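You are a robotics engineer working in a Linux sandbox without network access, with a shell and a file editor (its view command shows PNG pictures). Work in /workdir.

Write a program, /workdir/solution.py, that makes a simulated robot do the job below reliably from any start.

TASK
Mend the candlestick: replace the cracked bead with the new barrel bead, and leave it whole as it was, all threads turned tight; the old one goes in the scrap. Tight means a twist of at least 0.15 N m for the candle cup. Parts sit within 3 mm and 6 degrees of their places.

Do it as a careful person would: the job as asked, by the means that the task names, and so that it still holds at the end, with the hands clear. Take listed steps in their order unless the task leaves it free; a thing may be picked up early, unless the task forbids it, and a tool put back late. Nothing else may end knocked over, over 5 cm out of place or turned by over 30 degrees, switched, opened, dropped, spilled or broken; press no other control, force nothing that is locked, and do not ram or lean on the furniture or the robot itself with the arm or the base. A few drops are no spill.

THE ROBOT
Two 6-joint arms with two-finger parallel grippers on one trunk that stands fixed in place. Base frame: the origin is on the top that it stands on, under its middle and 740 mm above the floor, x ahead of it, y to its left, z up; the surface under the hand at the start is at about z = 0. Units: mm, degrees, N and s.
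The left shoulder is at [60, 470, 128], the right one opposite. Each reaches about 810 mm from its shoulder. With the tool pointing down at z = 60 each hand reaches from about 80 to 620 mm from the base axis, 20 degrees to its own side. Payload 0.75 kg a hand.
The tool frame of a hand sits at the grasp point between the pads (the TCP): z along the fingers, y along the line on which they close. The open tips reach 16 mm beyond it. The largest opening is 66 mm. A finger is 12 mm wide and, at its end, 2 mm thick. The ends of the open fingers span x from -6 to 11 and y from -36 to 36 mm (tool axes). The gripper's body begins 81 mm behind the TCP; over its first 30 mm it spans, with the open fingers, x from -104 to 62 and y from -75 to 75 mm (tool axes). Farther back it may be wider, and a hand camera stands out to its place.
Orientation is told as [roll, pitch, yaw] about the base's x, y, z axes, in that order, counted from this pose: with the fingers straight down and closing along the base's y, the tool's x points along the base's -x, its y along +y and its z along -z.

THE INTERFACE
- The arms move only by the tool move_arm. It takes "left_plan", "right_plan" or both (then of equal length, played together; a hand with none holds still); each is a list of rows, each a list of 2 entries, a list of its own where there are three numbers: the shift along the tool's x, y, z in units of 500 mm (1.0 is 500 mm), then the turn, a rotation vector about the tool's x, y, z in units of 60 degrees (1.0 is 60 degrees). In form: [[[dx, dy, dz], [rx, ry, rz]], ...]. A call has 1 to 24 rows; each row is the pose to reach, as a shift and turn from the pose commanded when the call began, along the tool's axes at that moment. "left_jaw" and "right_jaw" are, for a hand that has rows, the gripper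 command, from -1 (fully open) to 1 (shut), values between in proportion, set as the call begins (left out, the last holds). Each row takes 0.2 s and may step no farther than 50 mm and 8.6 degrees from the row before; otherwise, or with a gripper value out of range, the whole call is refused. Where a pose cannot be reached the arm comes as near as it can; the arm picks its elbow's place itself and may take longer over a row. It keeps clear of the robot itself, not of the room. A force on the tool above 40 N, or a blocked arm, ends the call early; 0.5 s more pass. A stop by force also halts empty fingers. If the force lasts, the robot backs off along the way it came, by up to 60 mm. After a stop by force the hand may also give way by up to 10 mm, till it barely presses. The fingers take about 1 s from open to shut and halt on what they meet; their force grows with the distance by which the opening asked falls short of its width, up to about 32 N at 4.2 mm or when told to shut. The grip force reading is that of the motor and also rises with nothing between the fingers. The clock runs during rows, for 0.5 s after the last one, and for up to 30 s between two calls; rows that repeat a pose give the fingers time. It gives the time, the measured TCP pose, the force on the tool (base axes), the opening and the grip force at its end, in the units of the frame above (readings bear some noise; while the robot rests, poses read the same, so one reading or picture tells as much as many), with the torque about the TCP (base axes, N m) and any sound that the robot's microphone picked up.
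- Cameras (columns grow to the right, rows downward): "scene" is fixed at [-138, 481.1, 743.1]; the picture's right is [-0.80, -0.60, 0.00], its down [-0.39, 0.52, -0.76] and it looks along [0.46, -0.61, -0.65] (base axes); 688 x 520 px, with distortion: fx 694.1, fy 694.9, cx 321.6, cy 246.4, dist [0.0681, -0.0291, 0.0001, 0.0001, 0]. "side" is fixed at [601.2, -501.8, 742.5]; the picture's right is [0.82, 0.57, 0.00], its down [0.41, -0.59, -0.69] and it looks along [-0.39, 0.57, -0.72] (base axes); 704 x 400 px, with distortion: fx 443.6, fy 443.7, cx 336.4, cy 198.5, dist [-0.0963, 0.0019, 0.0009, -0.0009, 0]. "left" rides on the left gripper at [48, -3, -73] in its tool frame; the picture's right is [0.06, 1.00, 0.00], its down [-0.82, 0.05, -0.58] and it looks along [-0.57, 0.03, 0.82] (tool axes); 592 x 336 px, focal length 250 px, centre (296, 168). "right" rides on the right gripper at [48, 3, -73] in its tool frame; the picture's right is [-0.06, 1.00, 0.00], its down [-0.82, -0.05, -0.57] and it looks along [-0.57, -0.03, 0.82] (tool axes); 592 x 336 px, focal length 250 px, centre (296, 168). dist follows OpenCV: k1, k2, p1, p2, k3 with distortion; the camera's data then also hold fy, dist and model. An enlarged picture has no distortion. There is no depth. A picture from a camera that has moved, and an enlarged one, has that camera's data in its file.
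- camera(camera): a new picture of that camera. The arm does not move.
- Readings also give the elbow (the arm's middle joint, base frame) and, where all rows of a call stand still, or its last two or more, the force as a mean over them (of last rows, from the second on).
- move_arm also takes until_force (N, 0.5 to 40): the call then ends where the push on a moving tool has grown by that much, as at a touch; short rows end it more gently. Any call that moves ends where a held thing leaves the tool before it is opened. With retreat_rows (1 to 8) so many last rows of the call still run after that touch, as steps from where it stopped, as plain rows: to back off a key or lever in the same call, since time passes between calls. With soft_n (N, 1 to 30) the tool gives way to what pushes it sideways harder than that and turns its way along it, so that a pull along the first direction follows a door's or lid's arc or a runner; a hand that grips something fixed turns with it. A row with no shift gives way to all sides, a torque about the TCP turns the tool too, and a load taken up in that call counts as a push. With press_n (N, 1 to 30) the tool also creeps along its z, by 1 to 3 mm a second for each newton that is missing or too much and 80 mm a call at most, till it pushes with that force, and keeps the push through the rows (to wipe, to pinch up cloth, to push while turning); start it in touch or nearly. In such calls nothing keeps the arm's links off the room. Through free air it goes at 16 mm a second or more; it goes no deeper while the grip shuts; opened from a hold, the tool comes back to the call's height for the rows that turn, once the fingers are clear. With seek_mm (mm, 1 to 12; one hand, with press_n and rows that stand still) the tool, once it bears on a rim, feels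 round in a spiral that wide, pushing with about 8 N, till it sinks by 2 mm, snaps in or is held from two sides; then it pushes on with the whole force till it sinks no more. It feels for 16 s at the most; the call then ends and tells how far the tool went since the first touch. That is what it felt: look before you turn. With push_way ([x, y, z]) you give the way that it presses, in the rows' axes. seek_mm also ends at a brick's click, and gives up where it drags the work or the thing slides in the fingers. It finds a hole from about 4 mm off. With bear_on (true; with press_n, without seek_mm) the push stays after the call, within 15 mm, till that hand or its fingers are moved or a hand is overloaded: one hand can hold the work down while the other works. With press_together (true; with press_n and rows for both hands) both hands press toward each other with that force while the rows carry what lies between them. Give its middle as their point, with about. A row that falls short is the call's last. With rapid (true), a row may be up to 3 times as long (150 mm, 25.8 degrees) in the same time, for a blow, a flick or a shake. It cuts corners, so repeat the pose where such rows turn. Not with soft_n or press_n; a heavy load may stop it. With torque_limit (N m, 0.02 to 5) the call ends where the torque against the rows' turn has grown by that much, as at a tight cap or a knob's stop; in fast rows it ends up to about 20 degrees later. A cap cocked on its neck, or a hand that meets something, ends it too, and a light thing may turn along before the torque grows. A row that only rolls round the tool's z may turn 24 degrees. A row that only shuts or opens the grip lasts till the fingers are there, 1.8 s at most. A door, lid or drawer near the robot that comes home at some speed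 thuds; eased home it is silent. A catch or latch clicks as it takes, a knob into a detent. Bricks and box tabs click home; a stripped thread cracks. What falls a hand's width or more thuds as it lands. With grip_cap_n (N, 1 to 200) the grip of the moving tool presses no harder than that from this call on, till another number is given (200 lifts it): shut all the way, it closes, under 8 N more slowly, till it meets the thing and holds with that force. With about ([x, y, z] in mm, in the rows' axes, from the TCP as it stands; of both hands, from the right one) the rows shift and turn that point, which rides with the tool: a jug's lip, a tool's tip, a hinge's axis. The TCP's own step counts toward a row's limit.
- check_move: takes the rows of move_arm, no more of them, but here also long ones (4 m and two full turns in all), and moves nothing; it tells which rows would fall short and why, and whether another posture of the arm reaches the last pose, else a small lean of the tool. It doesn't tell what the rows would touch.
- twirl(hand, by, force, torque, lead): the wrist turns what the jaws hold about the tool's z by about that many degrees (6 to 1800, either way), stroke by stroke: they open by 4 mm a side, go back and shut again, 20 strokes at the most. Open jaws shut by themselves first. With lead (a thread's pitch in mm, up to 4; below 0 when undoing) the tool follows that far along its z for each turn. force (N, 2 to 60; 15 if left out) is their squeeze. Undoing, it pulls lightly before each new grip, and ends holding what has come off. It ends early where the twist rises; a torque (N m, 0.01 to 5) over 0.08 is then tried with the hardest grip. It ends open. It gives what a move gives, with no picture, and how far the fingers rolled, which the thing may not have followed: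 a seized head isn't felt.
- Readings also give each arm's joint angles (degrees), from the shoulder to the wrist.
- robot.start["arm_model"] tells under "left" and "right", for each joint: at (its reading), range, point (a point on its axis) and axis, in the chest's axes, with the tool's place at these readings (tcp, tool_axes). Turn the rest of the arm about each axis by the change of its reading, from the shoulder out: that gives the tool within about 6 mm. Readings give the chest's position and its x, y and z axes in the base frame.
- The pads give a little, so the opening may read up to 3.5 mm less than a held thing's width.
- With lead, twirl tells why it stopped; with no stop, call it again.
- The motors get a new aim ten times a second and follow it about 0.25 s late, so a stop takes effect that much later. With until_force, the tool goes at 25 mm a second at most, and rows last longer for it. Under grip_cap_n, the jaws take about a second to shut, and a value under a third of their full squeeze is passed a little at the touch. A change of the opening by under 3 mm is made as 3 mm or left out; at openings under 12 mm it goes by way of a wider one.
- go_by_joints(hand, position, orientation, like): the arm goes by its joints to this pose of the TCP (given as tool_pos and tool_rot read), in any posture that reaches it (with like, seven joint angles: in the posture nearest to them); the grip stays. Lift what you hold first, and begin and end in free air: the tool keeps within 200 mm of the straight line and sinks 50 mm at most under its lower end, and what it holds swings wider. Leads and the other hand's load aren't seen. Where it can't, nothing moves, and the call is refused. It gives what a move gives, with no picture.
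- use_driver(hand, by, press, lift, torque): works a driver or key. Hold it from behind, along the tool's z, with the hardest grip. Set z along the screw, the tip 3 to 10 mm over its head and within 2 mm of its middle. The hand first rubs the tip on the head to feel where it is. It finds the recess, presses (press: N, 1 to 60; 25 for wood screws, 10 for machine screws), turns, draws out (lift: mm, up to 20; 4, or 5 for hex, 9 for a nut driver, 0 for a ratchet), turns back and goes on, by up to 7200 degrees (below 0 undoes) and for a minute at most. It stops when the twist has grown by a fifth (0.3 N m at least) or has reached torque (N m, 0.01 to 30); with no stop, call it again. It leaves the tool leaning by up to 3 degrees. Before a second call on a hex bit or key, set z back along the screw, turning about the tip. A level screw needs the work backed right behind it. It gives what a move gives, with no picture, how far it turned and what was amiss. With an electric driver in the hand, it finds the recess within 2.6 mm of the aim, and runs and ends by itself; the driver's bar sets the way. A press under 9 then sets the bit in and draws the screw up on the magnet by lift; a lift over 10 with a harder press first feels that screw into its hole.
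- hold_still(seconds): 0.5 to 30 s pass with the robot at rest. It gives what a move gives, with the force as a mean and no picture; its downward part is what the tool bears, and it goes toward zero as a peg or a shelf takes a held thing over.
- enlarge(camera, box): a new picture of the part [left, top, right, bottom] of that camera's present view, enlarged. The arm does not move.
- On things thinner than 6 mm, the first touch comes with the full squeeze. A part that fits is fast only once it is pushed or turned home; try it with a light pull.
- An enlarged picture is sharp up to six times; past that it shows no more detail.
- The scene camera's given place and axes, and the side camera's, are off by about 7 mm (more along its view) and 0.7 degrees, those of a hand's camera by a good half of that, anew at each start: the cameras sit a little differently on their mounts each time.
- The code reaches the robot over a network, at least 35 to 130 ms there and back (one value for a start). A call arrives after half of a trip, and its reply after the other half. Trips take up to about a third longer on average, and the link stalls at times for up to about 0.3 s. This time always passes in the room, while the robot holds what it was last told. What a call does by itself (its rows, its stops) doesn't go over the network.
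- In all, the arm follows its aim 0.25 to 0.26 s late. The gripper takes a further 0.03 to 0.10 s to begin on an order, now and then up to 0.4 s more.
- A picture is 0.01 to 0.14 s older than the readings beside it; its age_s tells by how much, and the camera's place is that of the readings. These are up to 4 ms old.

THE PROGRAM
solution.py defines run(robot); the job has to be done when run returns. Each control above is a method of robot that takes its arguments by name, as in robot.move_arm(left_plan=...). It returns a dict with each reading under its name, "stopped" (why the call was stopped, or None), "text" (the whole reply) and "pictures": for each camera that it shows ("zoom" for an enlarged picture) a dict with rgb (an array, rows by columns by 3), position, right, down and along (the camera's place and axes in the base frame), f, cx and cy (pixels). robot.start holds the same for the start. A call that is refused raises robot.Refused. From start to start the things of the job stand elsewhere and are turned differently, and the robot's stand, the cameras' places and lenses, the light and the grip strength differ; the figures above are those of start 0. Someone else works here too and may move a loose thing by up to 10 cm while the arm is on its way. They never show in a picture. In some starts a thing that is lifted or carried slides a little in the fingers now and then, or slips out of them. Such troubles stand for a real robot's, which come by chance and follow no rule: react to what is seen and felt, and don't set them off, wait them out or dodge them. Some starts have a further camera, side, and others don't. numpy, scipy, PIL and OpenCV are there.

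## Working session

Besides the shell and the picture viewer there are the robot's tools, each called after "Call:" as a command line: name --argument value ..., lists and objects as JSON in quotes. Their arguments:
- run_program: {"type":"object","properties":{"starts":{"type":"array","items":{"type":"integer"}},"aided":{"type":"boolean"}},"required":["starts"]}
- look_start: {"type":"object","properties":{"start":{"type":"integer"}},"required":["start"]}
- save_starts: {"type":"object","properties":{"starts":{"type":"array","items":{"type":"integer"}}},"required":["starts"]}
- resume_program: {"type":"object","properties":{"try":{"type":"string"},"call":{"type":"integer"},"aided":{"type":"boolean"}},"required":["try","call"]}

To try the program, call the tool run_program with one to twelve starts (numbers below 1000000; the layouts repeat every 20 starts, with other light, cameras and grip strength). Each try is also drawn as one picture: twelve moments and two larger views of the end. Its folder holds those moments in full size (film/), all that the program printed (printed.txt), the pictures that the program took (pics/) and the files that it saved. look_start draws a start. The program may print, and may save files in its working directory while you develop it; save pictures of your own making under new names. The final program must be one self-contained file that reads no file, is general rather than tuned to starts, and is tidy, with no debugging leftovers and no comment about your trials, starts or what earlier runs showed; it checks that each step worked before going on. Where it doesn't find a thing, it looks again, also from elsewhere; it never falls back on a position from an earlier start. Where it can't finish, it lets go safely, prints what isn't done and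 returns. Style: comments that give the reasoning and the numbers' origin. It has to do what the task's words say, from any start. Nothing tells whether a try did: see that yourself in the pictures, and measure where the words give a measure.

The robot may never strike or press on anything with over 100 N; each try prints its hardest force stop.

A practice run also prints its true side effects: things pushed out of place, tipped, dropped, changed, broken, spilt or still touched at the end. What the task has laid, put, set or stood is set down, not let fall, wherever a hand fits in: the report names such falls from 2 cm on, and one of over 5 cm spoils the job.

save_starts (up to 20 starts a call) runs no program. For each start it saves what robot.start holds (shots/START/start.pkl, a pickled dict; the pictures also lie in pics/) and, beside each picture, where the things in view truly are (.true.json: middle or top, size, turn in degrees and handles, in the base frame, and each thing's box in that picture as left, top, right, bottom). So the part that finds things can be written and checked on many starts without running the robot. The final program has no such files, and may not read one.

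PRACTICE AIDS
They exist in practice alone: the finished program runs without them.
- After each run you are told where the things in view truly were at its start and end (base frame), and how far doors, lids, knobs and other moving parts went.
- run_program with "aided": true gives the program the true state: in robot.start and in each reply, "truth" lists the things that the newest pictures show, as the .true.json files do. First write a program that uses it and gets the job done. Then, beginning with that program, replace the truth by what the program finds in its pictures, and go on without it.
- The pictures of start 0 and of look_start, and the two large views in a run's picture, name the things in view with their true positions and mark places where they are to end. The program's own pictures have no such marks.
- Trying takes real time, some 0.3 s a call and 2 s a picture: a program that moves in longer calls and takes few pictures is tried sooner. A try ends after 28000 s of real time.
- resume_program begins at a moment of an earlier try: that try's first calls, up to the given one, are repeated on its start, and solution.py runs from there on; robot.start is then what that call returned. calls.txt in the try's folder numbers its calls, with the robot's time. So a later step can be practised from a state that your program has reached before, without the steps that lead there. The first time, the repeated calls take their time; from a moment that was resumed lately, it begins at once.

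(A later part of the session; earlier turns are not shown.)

```bash
cd /workdir && cat src/c_arm.py; cat src/dev.py; cat src/exp.py; cat mk.sh fin.py lg.sh ev.py t30.py
```

```text
# ---------------------------------------------------------------- the arms

JOINTS = [0, 1, 3, 4, 5, 6]        # the interface lists a seventh, which is locked
FULL_OPENING = 66.0
FULL_GRIP = 200.0                  # the cap on the grip's force that lifts any cap


class Arm:
    """One arm: where it truly is, and how to make it go where it should."""

    def __init__(self, robot, belief, name):
        self.robot, self.belief, self.name, self.gains = robot, belief, name, np.ones(3)
        self.side = 1 if name == 'left' else -1
        model, start = robot.start['arm_model'][name], robot.start
        chest, chest_axes = np.array(start['chest position']), squared_up(start['chest axes'])
        self.zero = np.array(model['at'])[JOINTS] * DEG
        self.limits = np.array(model['range'])[JOINTS] * DEG
        self.pivots = chest + np.array(model['point'])[JOINTS] @ chest_axes.T
        self.hinges = unit(np.array(model['axis'])[JOINTS] @ chest_axes.T)
        self.zero_pose = chest + chest_axes @ model['tcp'], chest_axes @ squared_up(model['tool_axes'])
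        self.shoulder = self.pivots[1]
        # The hand's camera in tool axes, as the interface gives it.
        self.lens = np.array([47.7, -2.85 * self.side, -73.1])
        self.lens_axes = squared_up([[0.06 * self.side, 0.9982, 0], [-0.8165, 0.049 * self.side, -0.5752],
                                     [-0.574, 0.0345 * self.side, 0.818]])
        # Why the readings are off: the joints' zeros (most at the wrist), bending
        # under weight, how the arm stands, how the camera sits, and a small
        # remainder that is new at every pose.
        self.offsets = belief.add(np.array([1, 0.7, 0.7, 3, 2.5, 2]) * DEG)
        self.bending = belief.add(np.array([0.02, 0.25, 0.4, 1, 1, 0.02]) * DEG)
        self.stand = belief.add([0.5 * DEG] * 3 + [3] * 3)
        self.mount = belief.add([0.45 * DEG] * 3 + [6] * 3)
        self.remainder = belief.add([0.08 * DEG] * 3 + [0.3] * 3)
        # Why a joint rests off its command (degrees): sag per unit of load, half
        # the width of its friction band, that band's growth with the arm's reach,
        # and a drifting rest. These starting values are refined at every move.
        self.lag = np.array([[0, 0.28, 0, 0], [0.44, 0.02, 0.31, 0], [0.38, 0.16, 0.17, 0],
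                             [1.3, 0.15, 0, 0], [0.8, 0.17, 0, 0], [0, 0.2, 0, 0]]) * DEG
        self.lag_cov = np.tile(np.diag(np.array([0.05, 0.06, 0.03, 0.3]) * DEG) ** 2, (6, 1, 1))
        self.q, self.bias, self.way = self.zero.copy(), np.zeros(6), np.zeros(6)
        self.jaw, self.other, self.pose_key = -1.0, None, None
        self.read(start)
        self.command = self.command_for(self.q, self.way)

    # -- kinematics

    def chain(self, q):
        """TCP, tool axes, and each joint's point and axis, at these joint angles."""
        turn, shift, pivots, hinges = np.eye(3), np.zeros(3), np.empty((6, 3)), np.empty((6, 3))
        for j in range(6):
            pivots[j], hinges[j] = turn @ self.pivots[j] + shift, turn @ self.hinges[j]
            turn = turn @ rotation(self.hinges[j] * (q[j] - self.zero[j]))
            shift = pivots[j] - turn @ self.pivots[j]
        return turn @ self.zero_pose[0] + shift, turn @ self.zero_pose[1], pivots, hinges

    def solve(self, tcp, tool, q):
        """Joint angles near q that give a pose, and by how many mm they miss it."""
        q = q.copy()
        for _ in range(40):
            at, axes, pivots, hinges = self.chain(q)
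            miss = np.r_[tcp - at, 200 * rotvec(tool @ axes.T)]
            if norm(miss) < 0.01:
                break
            jacobian = np.vstack([np.cross(hinges, at - pivots).T, 200 * hinges.T])
            step = np.linalg.solve(jacobian.T @ jacobian + 4 * np.eye(6), jacobian.T @ miss)
            q += step * min(1, 0.3 / abs(step).max())
        return q, norm(miss)

    def weight_on(self, q):
        """The arm's own weight on each joint, in units of a 300 mm lever."""
        tcp, _, pivots, hinges = self.chain(q)
        lever = np.cross(UP, hinges)
        return sum(share * ((point - pivots) * lever).sum(1) * (np.arange(6) <= last)
                   for point, share, last in ((pivots[2], 0.3, 1), (pivots[4], 0.7, 2), (tcp, 0.7, 4))) / -300

    def true_chain(self, q):
        x = self.belief.x
        tcp, tool, pivots, hinges = self.chain(q + x[self.offsets] + x[self.bending] * self.weight_on(q))
        turn = rotation(x[self.stand[:3]])
        shift = self.shoulder + x[self.stand[3:]] - turn @ self.shoulder
        return turn @ tcp + shift, turn @ tool, pivots @ turn.T + shift, hinges @ turn.T

    def readings_for(self, tcp, tool, near):
        """The joint readings at which the hand truly has this pose, and by how much they miss."""
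        x = self.belief.x
        turn = rotation(x[self.stand[:3]])
        q, miss = self.solve(self.shoulder + turn.T @ (tcp - self.shoulder - x[self.stand[3:]]),
                             turn.T @ tool, near + x[self.offsets])
        return q - x[self.offsets] - x[self.bending] * self.weight_on(q - x[self.offsets]), miss

    def posture(self, tcp, tool, elbow=22):
        """Readings for a pose, elbow up and wrist bent down; None if it is out of easy reach.

        The straighter the elbow, the less exactly the hand follows, so fine work asks for more bend.
        """
        bearing = heading(tcp - 150 * tool[:, 2] - self.shoulder)
        roll = (heading(np.cross(tool[:, 1], UP)) - bearing + 180) % 360 - 180
        q, miss = self.readings_for(tcp, tool, np.array([-self.side * bearing, 0, 85, 0, 60, self.side * roll]) * DEG)
        return q if miss < 0.5 and self.easy(q) and q[2] > elbow * DEG else None

    def easy(self, q):
        """Off the joints' stops, neither elbow nor wrist straight, and not folded onto the arm's own foot."""
        return ((q > self.limits[:, 0] + 4 * DEG).all() and (q < self.limits[:, 1] - 4 * DEG).all()
                and 22 * DEG < q[2] < 160 * DEG and q[4] > 12 * DEG and abs(q[3]) < 100 * DEG)

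    def pose(self):
        """The true TCP and tool axes, as far as is known."""
        key = self.q.tobytes() + self.belief.x[self.offsets[0]:self.remainder[-1] + 1].tobytes()
        if key != self.pose_key:
            tcp, tool, _, _ = self.true_chain(self.q)
            x = self.belief.x[self.remainder]
            self.pose_key, self.pose_now = key, (tcp + x[3:], rotation(x[:3]) @ tool)
        return self.pose_now

    def twists(self):
        """How the tool's pose depends on the belief."""
        tcp, _, pivots, hinges = self.true_chain(self.q)
        joints = np.vstack([hinges.T, np.cross(pivots, hinges).T])
        return self.belief.spread(
            np.r_[self.offsets, self.bending, self.stand, self.remainder],
            np.hstack([joints, joints * self.weight_on(self.q), turns_about(self.shoulder), shifts_along(),
                       turns_about(tcp), shifts_along()]))

    def camera_pose(self, view=None):
        tcp, tool = self.pose()
        x = self.belief.x[self.mount]
        return tcp + tool @ (self.lens + x[3:]), tool @ rotation(x[:3]) @ self.lens_axes

    def camera_twists(self, view):
        tool = self.pose()[1]
        mount = np.hstack([turns_about(view.place, tool), shifts_along(tool)])
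        return self.twists() + self.belief.spread(self.mount, mount)

    # -- readings

    def read(self, reply):
        self.reply, self.opening = reply, reply[self.name + '_grip_width']
        told = self.solve(np.array(reply[self.name + '_tool_pos']), from_rpy(*reply[self.name + '_tool_rot']),
                          np.array(reply[self.name + '_joint angles'])[JOINTS] * DEG)[0]
        if abs(told + self.bias - self.q).max() > 0.5 * DEG:
            self.belief.reset(self.remainder, 0, [0.08 * DEG] * 3 + [0.3] * 3)
            self.belief.widen(self.offsets, 0.01 * DEG)
        self.q = told + self.bias

    def read_view(self, view):
        """A picture carries the camera's place, which is a fresher reading of the arm."""
        tool = view.given_axes @ self.lens_axes.T
        q = self.solve(view.given_place - tool @ self.lens, tool, self.q)[0]
        note('reread', self, q)
        self.q, self.bias = q, self.bias + 0.25 * (q - self.q)

    def twist(self):
        """Torque (N m) about the vertical, from the last joint alone, as the others' friction is far greater.

        It is above zero when turning clockwise is resisted.
        """
        along = self.chain(self.q)[1][:, 2]
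        return along @ self.reply[self.name + '_ft_torque'] / along[2]

    # -- moving

    def lag_terms(self, q, way):
        weight = self.weight_on(q)
        return np.c_[weight, -way, -way * abs(weight[1]), np.ones(6)]

    def command_for(self, q, way):
        """The command at which the joints come to rest at q, each arriving the given way (-1, 0, 1)."""
        return q - (self.lag * self.lag_terms(q, way)).sum(1)

    def learn_lag(self):
        terms = self.lag_terms(self.q, self.way)
        self.lag_cov[:, 3, 3] += (0.04 * DEG) ** 2
        for j in np.flatnonzero(self.way):
            spread = self.lag_cov[j] @ terms[j]
            gain = spread / (terms[j] @ spread + (0.1 * DEG) ** 2)
            self.lag[j] += gain * (self.q[j] - self.command[j] - self.lag[j] @ terms[j])
            self.lag_cov[j] -= np.outer(gain, spread)

    def take_reply(self, reply):
        self.read(reply)
        self.other.read(reply)
        note('move', self, reply)

    def anchor(self):
        """Rows count from the commanded pose, which isn't told at the start or after a stop: sets it outright."""
        self.way = np.zeros(6)
        self.command = self.command_for(self.q, self.way)
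        tcp, tool = self.chain(self.command)[:2]
        try:
            self.take_reply(self.robot.go_by_joints(hand=self.name, position=tcp.tolist(), orientation=to_rpy(tool),
                                                    like=np.insert(self.command / DEG, 2, 0).tolist()))
        except self.robot.Refused:
            self.lag_cov[:, 3, 3] += (0.5 * DEG) ** 2

    def send(self, commands, **options):
        """Plays commanded joint angles as rows."""
        for first in range(0, len(commands), 24):
            tcp, tool = self.chain(self.command)[:2]
            rows = []
            for q in commands[first:first + 24]:
                at, axes = self.chain(q)[:2]
                rows.append([(tool.T @ (at - tcp) / 500).tolist(), (rotvec(tool.T @ axes) / (60 * DEG)).tolist()])
            reply = self.robot.move_arm(**{self.name + '_plan': rows, self.name + '_jaw': self.jaw}, **options)
            self.command = q
            self.take_reply(reply)
            if reply['stopped'] or 'short by' in reply['text']:
                self.anchor()
                raise Setback('the %s arm was stopped: %s' % (self.name, reply['stopped'] or 'out of reach'))

    def follow(self, path, free=True):
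        """Goes through joint readings, one a row, leading each joint by its friction band."""
        commands, last = [], self.q
        for q in path:
            moves = abs(q - last) > 0.06 * DEG
            self.way = np.where(moves, np.sign(q - last), self.way)
            last = np.where(moves, q, last)
            commands.append(self.command_for(q, self.way))
        self.send(self.paced(commands + commands[-1:]))
        if free:
            self.learn_lag()

    def paced(self, commands):
        """Splits steps that would pass a row's limits of 50 mm and 8.6 degrees."""
        out, last = [], self.command
        for q in commands:
            (a, a_axes), (b, b_axes) = self.chain(last)[:2], self.chain(q)[:2]
            count = int(max(norm(b - a) / 44, norm(rotvec(a_axes.T @ b_axes)) / (7.5 * DEG))) + 1
            out += [last + (q - last) * k / count for k in range(1, count + 1)]
            last = q
        return out

    def swing(self, postures):
        """Goes through postures by the joints, easing in and out of each so as not to cut corners."""
        path = []
        for a, b in zip([self.q] + postures, postures):
            count = int(max(norm(self.chain(b)[0] - self.chain(a)[0]) / 30, abs(b - a).max() / (5.5 * DEG))) + 2
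            t = np.arange(1, count + 1) / count
            path += [a + (b - a) * k for k in 0.3 * t + 0.7 * t * t * (3 - 2 * t)]
        self.follow(path)

    def glide(self, tcp, tool, step=10, free=True):
        """Goes along a straight line, slowing at the end so as not to overshoot."""
        at, axes = self.pose()
        remainder = at - self.true_chain(self.q)[0]
        turn = rotvec(tool @ axes.T)
        length, left = max(norm(tcp - at), 120 * norm(turn)), [0.0, 1.0]
        while left[-1] < length:
            left.append(left[-1] + min(step, left[-1] + 1))
        path = [self.q]
        for t in 1 - np.array(left[-2::-1]) / left[-1]:
            q, miss = self.readings_for(at + t * (tcp - at) - remainder, rotation(t * turn) @ axes, path[-1])
            if miss > 0.5:
                raise Setback('the %s arm cannot reach that far' % self.name)
            path.append(q)
        self.follow(path[1:], free)

    def shift(self, by, **options):
        tcp, tool = self.pose()
        self.glide(tcp + by, tool, **options)

    def settle(self, tcp, tool, within, tries=3):
        """Goes to a pose and corrects it until it is met within so many mm, sideways; height may be twice as far off."""
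        for _ in range(tries):
            self.glide(tcp, tool)
            if norm((self.pose()[0] - tcp) * [1, 1, 0.5]) < within:
                break

    def relax(self, q=None):
        """Sets each command in the middle of its friction band, so that the arm neither creeps nor pushes."""
        self.way = np.zeros(6)
        self.send(self.paced([self.command_for(self.q if q is None else q, self.way)]))

    def press_down(self, depth):
        """Aims some mm below what the hand rests on; the soft arm then presses with about 1.3 N a mm."""
        tcp, tool = self.true_chain(self.q)[:2]
        self.relax(self.readings_for(tcp - depth * UP, tool, self.q)[0])

    def roll_to(self, angle):
        """Turns the last joint alone to an angle in degrees; such rows may step 24 degrees."""
        goal = np.r_[self.command[:5], angle * DEG]
        count = int(abs(goal[5] - self.command[5]) / (23 * DEG)) + 1
        self.send([self.command + (goal - self.command) * min(k / count, 1) for k in range(1, count + 2)])

    def open_to(self, opening):
        """Sets the opening for the next move."""
        self.jaw = float(np.clip(1 - 2 * opening / FULL_OPENING, -1, 1))

    def set_jaws(self, opening, squeeze=FULL_GRIP):
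        """Opens or shuts the jaws where the hand stands."""
        self.open_to(opening)
        self.send([self.command], grip_cap_n=squeeze)


# ======== development only
import os, time, pickle, sys, traceback
np.set_printoptions(precision=1,suppress=True,linewidth=220,floatmode='fixed')
DEV=dict(n=0,verbose=1,t=0,calls=0,truth=None)
def _save(view,tag,marks):
    im=np.clip(view.rgb[:,:,::-1],0,255).astype(np.uint8).copy()
    for uv,c in marks:
        for q in uv: cv2.circle(im,(int(q[0]),int(q[1])),0,c,-1)
    DEV['n']+=1; os.makedirs('dbg',exist_ok=True); cv2.putText(im,tag,(3,im.shape[0]-5),0,.45,(0,255,255),1)
    cv2.imwrite('dbg/%03d.jpg'%DEV['n'],im,[1,90]); return DEV['n']
def log(*a):
    with open('log.txt','a') as f: print('[%d %.0f]'%(DEV['calls'],DEV['t']),*[('%.2f'%x if isinstance(x,float) else x) for x in a],file=f)
TN={'candlestick':'candlestick foot','candle cup':'candle cup','drip pan':'drip pan','purple bead':'purple cone bead','orange bead':'orange ball bead','spacer':'brass spacer','cracked bead':'cracked bead','new bead':'barrel bead'}
def terr(b):
    c=[t for t in DEV['truth'] or [] if t['name']==TN.get(b.name) and 'centre' in t]
    if not c: return ''
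    m=b.at(b.height/2); t=min(c,key=lambda t:norm(m-t['centre']))
    return ' e%s t%d'%(np.round(m-t['centre']).astype(int),t['tilt'])
def note(kind,*a):
    if kind=='fit':
        views,wanted,bodies,arms,good,met,sur=a; ns=[]
        sh=' '.join('%d/%d'%tuple(m) for m in met.values())
        for v in views*int(good or not DEV.get('again')):
            v.refresh(); ns.append(_save(v,'%s %s %s %.0f %s'%(v.camera.name,'+'.join(b.name for b in wanted),sh,sur,good),[(v.pixel(p),(255,0,255)) for _,_,p,_ in outlines(v,bodies,arms)]))
        log('  fit',ns,''.join(v.camera.name[0] for v in views),'ok' if good else 'BAD',sh,'s%.0f'%sur,'; '.join('%s %s %.1f%s'%(b.name[-5:],b.at(),angle(b.axis(),UP),terr(b)) for b in wanted))
    elif kind=='fingers':
        v,good,share,sur=a; tcp,tool=v.camera.pose(); v.refresh()
        n=_save(v,'fingers',[(v.pixel(tcp+finger_outline(v,v.camera.opening)[0]@tool.T),(255,0,255))])
        x=v.camera.belief.x[v.camera.mount]; log('  fingers',n,v.camera.name,good,'%.2f %.0f'%(share,sur),x[:3]/DEG,x[3:])
    elif kind=='move':
        arm,r=a; h=arm.name; DEV['t']=r['t']; p,R=arm.pose()
        log('    mv',h[0],p,'lean %.1f'%angle(R[:,2],-UP),'F',r[h+'_contact_force'],'Tz',float(arm.twist()),'w',r[h+'_grip_width'],'lag',(arm.q-arm.command)/DEG,extra(r) or '')
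    elif kind=='step':
        log('=====',a[1]); dump(a[0],a[0].shaken)
        if a[1]==STOP: raise _Stop
        if DEV.get('at',{}).get(a[1]): globals()[DEV['at'][a[1]].pop(0)](a[0])
    elif kind=='GIVING UP': log(kind,traceback.format_exc())
    elif kind=='reread':
        arm,q=a; d=arm.chain(q)[0]-arm.chain(arm.q)[0]; log('    rr',arm.name[0],d)
    else: log(kind,*a)
def extra(r):
    return [l for l in r['text'].split('\n') if not l.startswith(('t:','left_','right_','chest','left joints allow','right joints allow'))]
class Counted:
    def __init__(s,r): s._r=r
    def __getstate__(s): return {}
    def __getattr__(s,k):
        if k.startswith('_'): raise AttributeError(k)
        f=getattr(s._r,k)
        if k in ('start','Refused'): return f
        def g(**o):
            DEV['calls']+=1
            try: r=f(**o)
            except s._r.Refused as e: log('REFUSED',k,e); raise
            if k=='move_arm' and DEV.get('spy'): g2=s.camera(camera=DEV['spy'])
            if r.get('truth') and k!='move_arm':
                DEV['truth']=r['truth']
                if DEV.get('show'): log('      truth',[(t['name'][-9:],*t['centre'],t['yaw'],t['tilt']) for t in r['truth'] if 'centre' in t and any(n in t['name'] for n in DEV['show'])])
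            return r
        return g
class _P(pickle.Pickler):
    def persistent_id(s,o): return o.__name__ if isinstance(o,type) and globals().get(o.__name__) is o else None
class _U(pickle.Unpickler):
    def persistent_load(s,n): return globals()[n]
_fit=Bench.fit; _LAST=[None]
def _dumping_fit(s,views,wanted,**o):
    if DEV.get('fits',1) and _LAST[0] is not views and 'OFFLINE' not in os.environ:
        os.makedirs('fits',exist_ok=True); fr,s.frames=s.frames,None
        keep=[v.rgb for v in views]; rep=[a.reply for a in s.arms]
        for v in views: v.rgb=np.clip(v.rgb+.5,0,255).astype(np.uint8)
        for a in s.arms: a.reply=None
        _P(open('fits/%03d.pkl'%(DEV['n']+1),'wb')).dump((s,views,wanted,o,DEV['truth']))
        s.frames=fr
        for v,k in zip(views,keep): v.rgb=k
        for a,k in zip(s.arms,rep): a.reply=k
    DEV['again']=_LAST[0] is views; _LAST[0]=views
    return _fit(s,views,wanted,**o)
Bench.fit=_dumping_fit
def dump(job,k):
    os.makedirs('ck',exist_ok=True); _P(open('ck/%d.pkl'%DEV['calls'],'wb')).dump((job,k,dict(DEV)))
_run,_Job=run,Job
class _Stop(BaseException): pass
def run(robot):
    global Job
    if RESUME:
        job,first,d=_U(open('/workdir/runs/%s/ck/%d.pkl'%RESUME,'rb')).load(); job.robot._r=robot; DEV.update(d); DEV['n']=0
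        for k,v in dict(shaken=first is True,rise=0.0,checked=False,lean=0,stroke=0).items(): job.__dict__.setdefault(k,v)
        if 'bare' in job.__dict__ and job.surveyed:
            ours=(job.bare>.5)|(norm((PLAN-job.stick.at())[...,:2])<81)|(job.board.beyond(PLAN)<15)|(job.tray.beyond(PLAN)<15); job.room=cv2.distanceTransform(np.pad(ours,1).astype(np.uint8),cv2.DIST_L2,3)[1:-1,1:-1]*CELL
        for p in job.parts: p.reversible=p.name not in ('drip pan','candle cup'); p.bore_length=5.0 if p.name=='drip pan' else p.height
    elif 'fresh' in EXTRA:
        c=Counted(robot); s=pickle.load(open('/workdir/shots/%d/start.pkl'%EXTRA['fresh'],'rb')); pics={k:robot.camera(camera=k)['pictures'][k] for k in s['pictures']}
        s.update(robot.start); s['pictures']=pics; c.start=s; job=Job(c)
    else: job=Job(Counted(robot))
    DEV.update(EXTRA)
    try:
        if 'exp' in EXTRA: return globals()[EXTRA['exp']](job)
        def once(r):
            global Job
            Job=_Job; return job
        Job=once; _run(robot)
    except _Stop: return
    except Exception as e: log(traceback.format_exc()); print('FAILED',repr(e)); return
    print('done',DEV['t'],int(time.process_time()))
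def nop(job): pass
def lay(job,part,turn,high=54):
    arm=job.right
    home=part.at(); job.make_room(arm,home); job.pick_up(arm,part,-32)
    tcp,tool=arm.pose(); cloud=(part.cloud()-tcp)@tool
    axes=hand_axes(heading(home-arm.shoulder)+turn,high)
    low=min((cloud@axes[2]).min(),(hand_corners(part.width)@axes[2]).min()-8)
    goal=home-axes@part.grip_point*[1,1,0]-low*UP+UP
    job.travel(arm,job.posture(arm,goal+35*UP,axes)); arm.glide(goal,axes,step=6)
    log('drop',part.name,part.lowest(),angle(part.axis(),UP))
    job.let_go(arm,part,None); job.picture(arm); job.picture(job.fixed[0])
    log('truth',[(t['name'],t['centre'],t['tilt']) for t in DEV['truth'] if t['name']==TN[part.name] and 'centre' in t])
    part.known=False; job.take_stock()
def lay_new(job): lay(job,job.new_bead,-50,50)
def mv_tray(job): job.tray.middle=job.tray.middle+[60,70,0]
def mv_bead(job): job.belief.x[job.new_bead.slots[3:]]+=[-10,85,0]
def mv_stick(job): job.belief.x[job.stick.slots[3:]]+=[10,60,0]
def mv_orange(job): job.belief.x[job.upper_parts[2].slots[3:]]+=[12,14,0]
def after_slip(job):
    job.survey()
    pan=job.upper_parts[0]
    job.screwed_on=False
    job.cup.put(np.array([340,-191,6.]),5,1); pan.put(np.array([380,-160,100.]),5,1)
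    job.cup.known=pan.known=False
    job.work()
def right_pan(job):
    pan=job.upper_parts[0]
    for _ in range(5):
        log('=====','right'); dump(job,False)
        try: job.carry(pan,job.board)
        except Setback as e: log('SETBACK',e); pan.known=False
        job.picture(job.right)
        if not pan.known: job.take_stock()
        if not pan.tumbled(): break
#!/bin/bash
# ./mk.sh [RUN CALL] [STOP]
cd /workdir; cat src/[a-e]_*.py src/dev.py src/exp.py > solution.py
if [ -n "$2" ]; then echo "RESUME=('$1',$2)" >> solution.py; else echo "RESUME=None" >> solution.py; fi
echo "STOP='$STOP'" >> solution.py
echo "EXTRA=dict($EXTRA)" >> solution.py
python3 -m py_compile solution.py
import glob,re,ast,collections
src=''.join(open(f).read() for f in sorted(glob.glob('/workdir/src/[a-e]_*.py')))
out='\n'.join(l for l in src.split('\n') if not re.match(r'\s*note\(',l))
t=ast.parse(out); assert 'note(' not in out
open('/workdir/solution.py','w').write(out)
names=collections.Counter(re.findall(r'\w+',out))
for n in ast.walk(t):
    if isinstance(n,(ast.FunctionDef,ast.ClassDef)) and names[n.name]<2 and not n.name.startswith('__'): print('unused def',n.name)
    if isinstance(n,ast.FunctionDef):
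        st={x.id for x in ast.walk(n) if isinstance(x,ast.Name) and isinstance(x.ctx,ast.Store)}|{a.arg for a in n.args.args}
        ld={x.id for x in ast.walk(n) if isinstance(x,ast.Name) and isinstance(x.ctx,ast.Load)}
        for v in st-ld-{'_','self'}: print('unused',n.name,v)
for n in t.body:
    if isinstance(n,ast.Assign):
        for x in ast.walk(n.targets[0]):
            if isinstance(x,ast.Name) and names[x.id]<2: print('unused const',x.id)
st={x.attr for x in ast.walk(t) if isinstance(x,ast.Attribute) and isinstance(x.ctx,ast.Store)}
ld={x.attr for x in ast.walk(t) if isinstance(x,ast.Attribute) and isinstance(x.ctx,ast.Load)}
print('unused attrs',st-ld)
L=out.split('\n'); print(len(L),'lines; long:',[(i+1,len(l)) for i,l in enumerate(L) if len(l)>122])
#!/bin/bash
# ./lg.sh RUN [pattern to drop]
grep -v "${2:-    rr\|    mv\| route }" /workdir/runs/$1*/log.txt | cut -c1-${W:-170}
# offline re-fit of dumped fits: python3 ev.py [-o] [-p name] globs...
import sys,os,glob,collections
os.environ['OFFLINE']='1'
import numpy as np
def load():
    src=''.join(open(f).read() for f in sorted(glob.glob('/workdir/src/[a-e]_*.py'))+['/workdir/src/dev.py'])
    G={'__name__':'sol'}; exec(compile(src,'all.py','exec'),G); return G
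G=load()
def get(f):
    s,views,wanted,o,truth=G['_U'](open(f,'rb')).load()
    for v in views: v.rgb=v.rgb.astype(np.float32)
    for b in [s.stick]+s.parts:
        if b is s.stick: shapes=[('foot',0),('rod',0),('green',30),('spacer',62)]
        else: shapes=[({'candle cup':'cup','drip pan':'pan','purple bead':'purple','orange bead':'orange','spacer':'spacer'}.get(b.name,'barrel'),0)]
        b.pieces=[G['Piece'](c,p,h) for sh,h in shapes for c,p in G['SHAPES'][sh]]
    G['DEV']['truth']=truth
    return s,views,wanted,o
def one(f,save=False):
    s,views,wanted,o=get(f); rec={}
    def note(kind,*a):
        if kind=='fit':
            rec['met']={b.name:m.copy() for b,m in a[5].items()}; rec['sur']=a[6]; rec['good']=a[4]
            rec['e']=[G['terr'](b) for b in wanted]
            if save:
                for k,v in enumerate(views):
                    v.refresh(); im=np.clip(v.rgb[:,:,::-1],0,255).astype(np.uint8).copy()
                    for _,pc,p,n in G['outlines'](v,a[2],a[3]):
                        r=G['find_edges'](v,p,n,pc.colour,1.2); off,good=r[:2]; px=v.f/v.depth(p)
                        for q,g,oo,pp in zip(v.pixel(p),good,off,px): G['cv2'].circle(im,(int(q[0]),int(q[1])),1,(0,255,0) if g and abs(oo)<max(.6*pp,1) else (0,200,255) if g else (255,0,255),-1)
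                    G['cv2'].imwrite('/workdir/v/e_%s_%s_%d.png'%(f.split('/')[1][:3]+f.split('/')[1][9:],f[-7:-4],k),im)
    G['note']=note
    s.fit(views,wanted,**o); rec['cams']=''.join(v.camera.name[0] for v in views); rec['f']=f
    rec['hold']={b.name:('hand' if b.holder in s.arms else 'rod' if b.holder is s.stick else 'free') for b in wanted}
    return rec
if __name__=='__main__':
    a=sys.argv[1:]; save='-o' in a; a=[x for x in a if x!='-o']
    files=[f for g in a for f in sorted(glob.glob(g))]
    from multiprocessing import Pool
    recs=[one(f,True) for f in files] if save else Pool(2).map(one,files)
    by=collections.defaultdict(list)
    for r in recs:
        for n,m in r['met'].items(): by[n,r['hold'][n]].append((m[0]/max(m[1],20),r['f'].split('/')[1][:3]+r['f'].split('/')[1][9:].replace('t','_')+':'+r['f'][-7:-4]+r['cams']))
        if save: print(r['f'],r['good'],{k:tuple(int(x) for x in v) for k,v in r['met'].items()},'s%.0f'%r['sur'],r['e'])
    if not save:
        for k in sorted(by):
            v=sorted(by[k]); print('%-13s%-5s n%3d med %.2f '%(*k,len(v),np.median([x for x,_ in v])),' '.join('%.2f@%s'%x for x in v[:4]))
import ev,sys,numpy as np
G=ev.G
for f in sys.argv[1:]:
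    s,views,w,o=ev.get(f); x0=s.belief.x.copy(); sd=np.sqrt(np.diag(s.belief.cov)); rec={}
    def note(k,*a):
        if k=='fit': rec.update(x=s.belief.x.copy(),met=a[5],sur=a[6])
    G['note']=note
    o['surprise_limit']=1e9; s.fit(views,w,**o)
    names={}
    for a in s.arms:
        for k in 'offsets bending stand mount remainder'.split():
            for i,j in enumerate(getattr(a,k)): names[j]='%s.%s%d'%(a.name[0],k[:3],i)
    for c in s.fixed+[s.stick]+s.parts:
        for i,j in enumerate(c.slots): names[j]='%s%d'%(c.name[:5],i)
    z=(rec['x']-x0)/sd
    print(f[5:],'s%.0f'%rec['sur'],[tuple(m.astype(int).tolist()) for m in rec['met'].values()],' '.join('%s:%.1f'%(names[j],z[j]) for j in np.argsort(-abs(z))[:9]))
    for v in views:
        s2,v2,w2,o2=ev.get(f); s=s2; s.fit([v2[views.index(v)]],w2,surprise_limit=1e9); print('     ',v.camera.name,'s%.0f'%rec['sur'],[tuple(m.astype(int).tolist()) for m in rec['met'].values()])
```

```bash
cd /workdir && sed -n 1,330p src/e_job.py
```

```text
# ---------------------------------------------------------------- the job

JAW_ROOM = 20.0        # the jaws come to a part opened this much wider than it is
# Degrees from an arm's own bearing at which a hand may come to a thing, the handiest first.
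HANDY_TURNS = [0, 20, -20, 40, -40, 60, -60]
ALL_TURNS = HANDY_TURNS + [turn for turn in sorted(range(-160, 161, 10), key=abs) if turn not in HANDY_TURNS]
SPARE_LEANS = [20, 12, 6, 0, -6, -12]  # for a part that stands too close to others for its usual grips
# For standing a tumbled part up. Past 46 degrees forward or 36 back, the hand's body would meet the table.
TUMBLED_LEANS = [46, -36, 38, -28, 28, -18, 15, -5]
THREAD_LENGTH = 4.0    # the cup rises by this much, 1 mm a turn, before it comes free
WRIST_STROKE = 160.0   # the wrist rolls this far either way; its stops are at 175 degrees
# (squeeze in N, mm aimed too deep). A light grip lets the running cup find its own axis, where a hard
# one would rock the stick. It slips at 0.2 N m, so the seat takes the full grip, and a press of some
# 10 N that keeps the foot from turning along.
RUNNING, SEATED = (16.0, 5.0), (FULL_GRIP, 12.0)
# At the seat the twist grows by 0.03 N m in a step of 12 degrees. When five readings average this
# much, the last is 0.25 N m: over the 0.15 asked for by several times the mean's scatter of 0.02.
TWIST_STEP, TIGHT = 12.0, 0.19


class Job(Bench):

    def __init__(self, robot):
        super().__init__(robot)
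        self.screwed_on, self.checked, self.shaken = True, False, False
        self.rise = self.lean = self.stroke = 0.0

    # -- planning

    def grip_pose(self, part, base, azimuth, lean):
        """The hand's pose for taking a part; the fingertips stay above its underside."""
        tool = hand_axes(azimuth, lean)
        axis = part.axis() if part.tumbled() else UP
        floor = max(part.lowest(), self.ground(base)) if part.tumbled() else base[2]
        return clear_of_floor(base + part.grip_height * axis - tool @ part.grip_point, tool, floor)

    def pose_for(self, arm, part, base, azimuth):
        """The hand's pose at which the part that it holds stands upright at a place.

        If the hand's body would then come within 12 mm of the table, the part is left leaning.
        """
        tcp, tool = arm.pose()
        turn = turn_between(part.axis(), UP)
        if self.awry(arm, part):
            x, _, z = part.axis() @ tool
            cloud, body = part.cloud() - tcp, hand_corners(part.width)[:-4]
            for lean in np.linspace(np.arctan2(-x, -z) / DEG, 0, 60):
                axes = hand_axes(azimuth, lean)
                if (body @ axes[2]).min() > (cloud @ tool @ axes[2]).min() + 12:
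                    break
            turn = axes @ tool.T
            return base - turn @ (part.at() - tcp) * [1, 1, 0] - (cloud @ turn[2]).min() * UP, axes
        turn = rotation(UP * DEG * (azimuth - heading(np.cross(turn @ tool[:, 1], UP)))) @ turn
        return base + turn @ (tcp - part.at()), turn @ tool

    def awry(self, arm, part):
        """Whether a hand holds a part so far askew that it would have to lean past its range to stand it upright."""
        x, _, z = part.axis() @ arm.pose()[1]
        return not -36 < np.arctan2(-x, -z) / DEG < 49

    def room_at(self, arm, part, tcp, tool, obstacles, rise, elbow, least):
        """The least gap of a hand at a grip, above it and behind it; -1 if one of these is out of reach."""
        gap = np.inf
        for point in (tcp, tcp + rise * UP, tcp - part.hover * tool[:, 2]):
            q = arm.posture(point, tool, elbow)
            gap = min(gap, -1 if q is None else self.clearance(arm, q, obstacles, part.width + JAW_ROOM, at_work=True))
            if gap <= least:
                break
        return gap

    def approach(self, arm, part, base, lean, on_rod=False, turns=ALL_TURNS):
        """The azimuth from which a hand can take or leave a part at a place; None if there is none.

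        With no lean given, the hand holds the part already.
        """
        obstacles = self.obstacles(arm, [part, arm.other] + [self.stick] * on_rod)
        # A grip never comes out quite as planned, so the plan leaves some reach and room to spare.
        spare = lean is not None
        rise, elbow = (ROD_TOP + 20 - base[2], 35) if on_rod else (35, 22)
        bearing, need, azimuth = heading(base - arm.shoulder), 2.5 + 1.5 * spare, None
        if part.tumbled():
            # The jaws close across its axis and the fingers point to its foot, so that raising them stands it up.
            turns = [heading(part.axis()) + 180 * (lean > 0) - bearing] + turns * int(abs(part.axis()[2]) > 0.9)
        for turn in turns:
            tcp, tool = (self.pose_for(arm, part, base, bearing + turn) if lean is None
                         else self.grip_pose(part, base, bearing + turn, lean))
            if on_rod and hand_distance((self.stick.at(ROD_TOP) - tcp) @ tool, part.width) < 7:
                continue
            gap = self.room_at(arm, part, tcp, tool, obstacles, rise, elbow + 6 * spare, need)
            if gap > need:
                need, azimuth = gap + 1, bearing + turn
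            if azimuth is not None and need > (12 if turn in HANDY_TURNS else 8):
                break
        return azimuth

    def free_spots(self, body, gap):
        """Places on the board or the bare table where a body would stand this far from all else."""
        spots, room = PLAN[::3, ::3].reshape(-1, 3).copy(), self.room[::3, ::3].ravel()
        on_board = self.board.beyond(spots) < -body.radius - 14
        free = on_board | ((self.board.beyond(spots) > body.radius + 14) & (room > body.radius + 8))
        free &= (self.tray.beyond(spots) > body.radius + gap) & (spots[:, 0] > 150) & (spots[:, 0] < self.free_to - 50)
        for other in self.bodies():
            if other is not body and other.holder is None:
                apart = body.radius + other.radius + gap * (2 if other is self.stick else 1)
                free &= norm((spots - other.at())[:, :2]) > apart
        spots[on_board, 2] = BOARD_TOP
        return spots[free]

    def spot_for(self, part, hands):
        """The handiest free place that each of some (arm, lean) can work at."""
        spots = self.free_spots(part, 36)
        # The arms follow best some 400 mm from their shoulders, and the board is there to hold parts.
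        cost = np.mean([(norm((spots - arm.shoulder)[:, :2]) - 400) ** 2 for arm, _ in hands], 0) / 100
        cost += (0.3 + 0.5 * (len(hands) - 1)) * norm(spots - self.stick.at()) - 150 * (spots[:, 2] > 0)
        for spot in spots[np.argsort(cost)[:200:2]]:
            if all(self.approach(arm, part, spot, lean, turns=HANDY_TURNS) is not None for arm, lean in hands):
                return spot
        return None

    def hands_at(self, part, place, on_rod):
        """Yields each (arm, lean) that can take or leave a part at a place. Only the right arm works at the rod."""
        for leans in (part.leans, [] if on_rod else [lean for lean in SPARE_LEANS if lean not in part.leans]):
            for arm in [self.right] if on_rod else [self.right, self.left]:
                for lean in leans:
                    if self.approach(arm, part, place, lean, on_rod) is not None:
                        yield arm, lean

    def plan(self, part, goal):
        """The arm, its lean and the place for a part's next trip; no place if it goes on the rod."""
        to_rod, takers = goal is self.stick, []
        end = self.stick.at(part.seat) if to_rod else self.tray.middle + TRAY_FLOOR * UP
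        for arm, lean in ([(part.holder, None)] if part.holder in self.arms
                          else self.hands_at(part, part.at(), part.holder is self.stick)):
            takers.append((arm, lean))
            if goal is self.board:
                place = self.spot_for(part, [(arm, lean)])
                if place is not None:
                    return arm, lean, place
                continue
            suits_rod = arm is self.right and (not self.awry(arm, part) if lean is None else lean in part.leans)
            if (suits_rod or not to_rod) and self.approach(arm, part, end, lean, to_rod) is not None:
                return arm, lean, (None if to_rod else end)
        # No one grip serves at both ends, so the part is first set down where a better one can be taken.
        givers = [] if goal is self.board else list(self.hands_at(part, end, to_rod))
        for giver in givers[::2]:
            for taker in takers[::2]:
                place = self.spot_for(part, [taker, giver])
                if place is not None:
                    return *taker, place
        raise Trouble('no hand can bring the %s to the %s' % (part.name, goal.name))

    # -- handling

    def look_at_rod(self, parts):
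        """Measures the stick and some parts from two sides; one side will do if the other fails."""
        self.stick.unsettle([0.4, 0.4, 0])
        return self.look([self.stick] + parts, self.arms) or self.look([self.stick] + parts, [self.right])

    def holds(self, arm, part):
        """The opening tells whether shut jaws have a part; the pads give up to 3.5 mm."""
        return arm.jaw == 1 and part.width - 7 < arm.opening < part.width + 2

    def shut_on(self, arm, part, squeeze=FULL_GRIP):
        arm.set_jaws(0, squeeze)
        if not self.holds(arm, part):
            raise Setback('the jaws did not close on the %s' % part.name)

    def take_hold(self, arm, part):
        self.shut_on(arm, part)
        part.hand_over(arm)
        self.belief.reset(part.slots[4:5], 0, [0.2])      # the jaws centre it between them
        part.unsettle([0.3, 0, 0.3], 1)

    def hover_over(self, arm, part, lean):
        """Looks at a part from just behind the grip, again if it was well off. Gives the hand's azimuth."""
        on_rod = part.holder is self.stick
        for _ in range(4):
            expected = part.at()
            azimuth = self.approach(arm, part, expected, lean, on_rod)
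            if azimuth is None:
                raise Setback('the %s is out of reach' % part.name)
            tcp, tool = self.grip_pose(part, expected, azimuth, lean)
            arm.open_to(part.width + JAW_ROOM)
            self.travel(arm, self.posture(arm, tcp - part.hover * tool[:, 2], tool))
            part.unsettle([0.5, 0.5, 0.2 * on_rod])
            if on_rod:
                self.stick.unsettle([0.5, 0.5, 0])
            # On the table its whole outline is in view, so a fit that meets under half has caught a wrong edge.
            if not (self.look([self.stick, part], [arm]) if on_rod else self.look([part], [arm], least=0.5)):
                part.known = on_rod
                raise Setback('the %s is not where it was' % part.name)
            if norm(part.at() - expected) < 7:
                break
        return azimuth

    def reach_for(self, arm, part, lean):
        """Brings the open jaws round a part."""
        azimuth = self.hover_over(arm, part, lean)
        tcp, tool = self.grip_pose(part, part.at(), azimuth, lean)
        arm.settle(tcp - 9 * tool[:, 2], tool, 1.6)
        arm.settle(tcp, tool, 1.3)
        note('reached', part.name, arm.pose()[0] - tcp)

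    def lift(self, arm, part):
        """Raises a part straight up until it is seen to be clear of the rod, or of the table."""
        on_rod = self.offset_on_rod(part)[0] < 10
        height, azimuth = ROD_TOP + 20 if on_rod else 38, heading(np.cross(arm.pose()[1][:, 1], UP))
        for other in [] if on_rod else self.parts:
            # One that has fallen against another may have its rim under the other's.
            apart = (part.at() - other.at()) * [1, 1, 0]
            overlap = part.radius + other.radius + 3 - norm(apart)
            if other.known and other.holder is None and overlap > 0 and part.lowest() < self.ground(part.at()) + 5:
                arm.shift(overlap * unit(apart) + UP, step=3, free=False)
        for _ in range(3):
            if on_rod:
                arm.glide(*self.pose_for(arm, part, self.stick.at(height), azimuth), step=8, free=False)
            elif part.lowest() < height:
                arm.shift((height - part.lowest()) * UP, step=8, free=False)
            self.check_held(arm, part)
            if part.lowest() > height - 7:
                return
        raise Setback('the %s does not come up' % part.name)

    def let_go(self, arm, part, holder):
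        """Opens the jaws and draws the hand back along its fingers."""
        arm.set_jaws(part.width + 16)
        part.hand_over(holder)
        part.unsettle(0.7, 1)
        if holder is None:
            part.stand_at(self.ground(part.at()))
        if part is not self.cup or holder is None:
            arm.shift(-HOVER * arm.pose()[1][:, 2], step=8)

    def check_held(self, arm, part):
        """Measures a part in the hand.

        If it is not as it was gripped, it has slid down the fingers, by anything up to their tips. To
        the hand's own camera that looks much like a swing, so all cameras that see it then take part.
        """
        if not self.holds(arm, part):
            raise Setback('the %s has left the hand' % part.name)
        part.unsettle([1, 0.05, 1], 1)
        if not self.fit(self.close_ups([part], [arm]), [part], surprise_limit=25):
            base, axes = part.pose()
            cameras = [camera for camera in self.fixed + self.arms if self.frames[camera].refresh().shows(base, 12)]
            views = [view for view in self.close_ups([part], cameras, 25)
                     if view.camera is arm or in_sight(view, part, [body for body in self.bodies() if body is not part])]
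            starts = [(base - slide * UP, [3, 0.3, 3], 2 * len(views), axes, arm) for slide in (0, 6, 12, 18)]
            if not self.fit_best(views, part, starts, 0.45):
                raise Setback('the %s is not seen in the hand' % part.name)
        note('held', part.name, self.belief.x[part.slots[3:]] - part.grip_point, angle(part.axis(), -arm.pose()[1][:, 2]))

    def set_down(self, arm, part, place):
        azimuth = self.approach(arm, part, place, None)
        if azimuth is None:
            raise Setback('no room to set the %s down' % part.name)
        self.travel(arm, self.posture(arm, *self.pose_for(arm, part, place + 32 * UP, azimuth)))
        self.check_held(arm, part)
        if self.tray.beyond(place) < 0 and not self.tray.lies_round(place, [self.picture(arm)]):
            raise Setback('the scrap tray is not where it was')
        arm.glide(*self.pose_for(arm, part, place + 6 * UP, azimuth))
        # Aiming a little too deep makes sure that it touches; the soft arm then presses with 1 or 2 N.
        # The fingertips must not press, though, or they would drag the board along as they open.
        tcp, tool = self.pose_for(arm, part, place - 1.5 * UP, azimuth)
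        arm.glide(*clear_of_floor(tcp, tool, place[2]), step=3, free=False)
        note('down', part.name, part.at() - place)
        # One that is let go leaning may settle either way, so it is then looked at from all sides.
        upright = angle(part.axis(), UP) < 8
        self.let_go(arm, part, None)
        part.known = upright and self.look([part], [arm])

    def posture(self, arm, tcp, tool):
        q = arm.posture(tcp, tool)
        if q is None:
            raise Setback('the %s arm cannot reach that far' % arm.name)
        return q

    def offset_on_rod(self, part):
        """How far a part's bore is off the rod, and its height on the stick."""
        offset = part.at() - self.stick.at()
        return norm(offset[:2]), offset[2]

    def put_on_rod(self, arm, part):
        seat = part.seat + THREAD_LENGTH * (part is self.cup)
        azimuth = self.approach(arm, part, self.stick.at(seat), None, on_rod=True)
        if azimuth is None:
            raise Setback('the rod is out of reach')

        def pose(height):
            return self.pose_for(arm, part, self.stick.at(height), azimuth)

        self.travel(arm, self.posture(arm, *pose(ROD_TOP + 20)))
        self.watch_rod()
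        entry = max(seat - 1.5, ROD_TOP - 9)
        for _ in range(5):
            part.unsettle([1, 0.05, 1], 1)
            if not self.look_at_rod([part]):
                raise Setback('the %s and the rod are not both seen' % part.name)
            # The bores' chamfers catch the rod's tip from about 2.5 mm off.
            arm.settle(*pose(ROD_TOP + 5), 0.8, tries=4)
            note('aimed', part.name, part.at() - self.stick.at())
            arm.glide(*pose(entry), step=3, free=False)
            part.unsettle([0.7, 0.05, 1], 1)
            seen = self.look_at_rod([part])
            off, height = self.offset_on_rod(part)
            note('entered', part.name, seen, part.at() - self.stick.at(), angle(part.axis(), UP))
            if seen and off < 3 and height < max(seat + 1.8, entry + 4):
                break
            arm.shift((ROD_TOP + 20 - height) * UP, step=6)
        else:
            self.carry(part, self.board)
            part.known = False
            raise Setback('the %s would not go on the rod' % part.name)
        if entry > seat:
            if entry > seat + 12:
                arm.glide(*pose(seat + 6), step=7, free=False)
            arm.glide(*pose(seat - 1.5), step=3, free=False)
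        note('seated', part.name, part.at() - self.stick.at(seat))
        self.let_go(arm, part, self.stick)
        part.put(self.stick.at(seat), [1, 1, 1.2], 1, holder=self.stick)
        seen = self.look_at_rod([part])
        off, height = self.offset_on_rod(part)
        note('left', part.name, seen, part.at() - self.stick.at(seat))
        if not seen or off > 3 or abs(height - seat) > 2:
            part.known = False
            raise Setback('the %s does not sit on its seat' % part.name)

    def pick_up(self, arm, part, lean):
```

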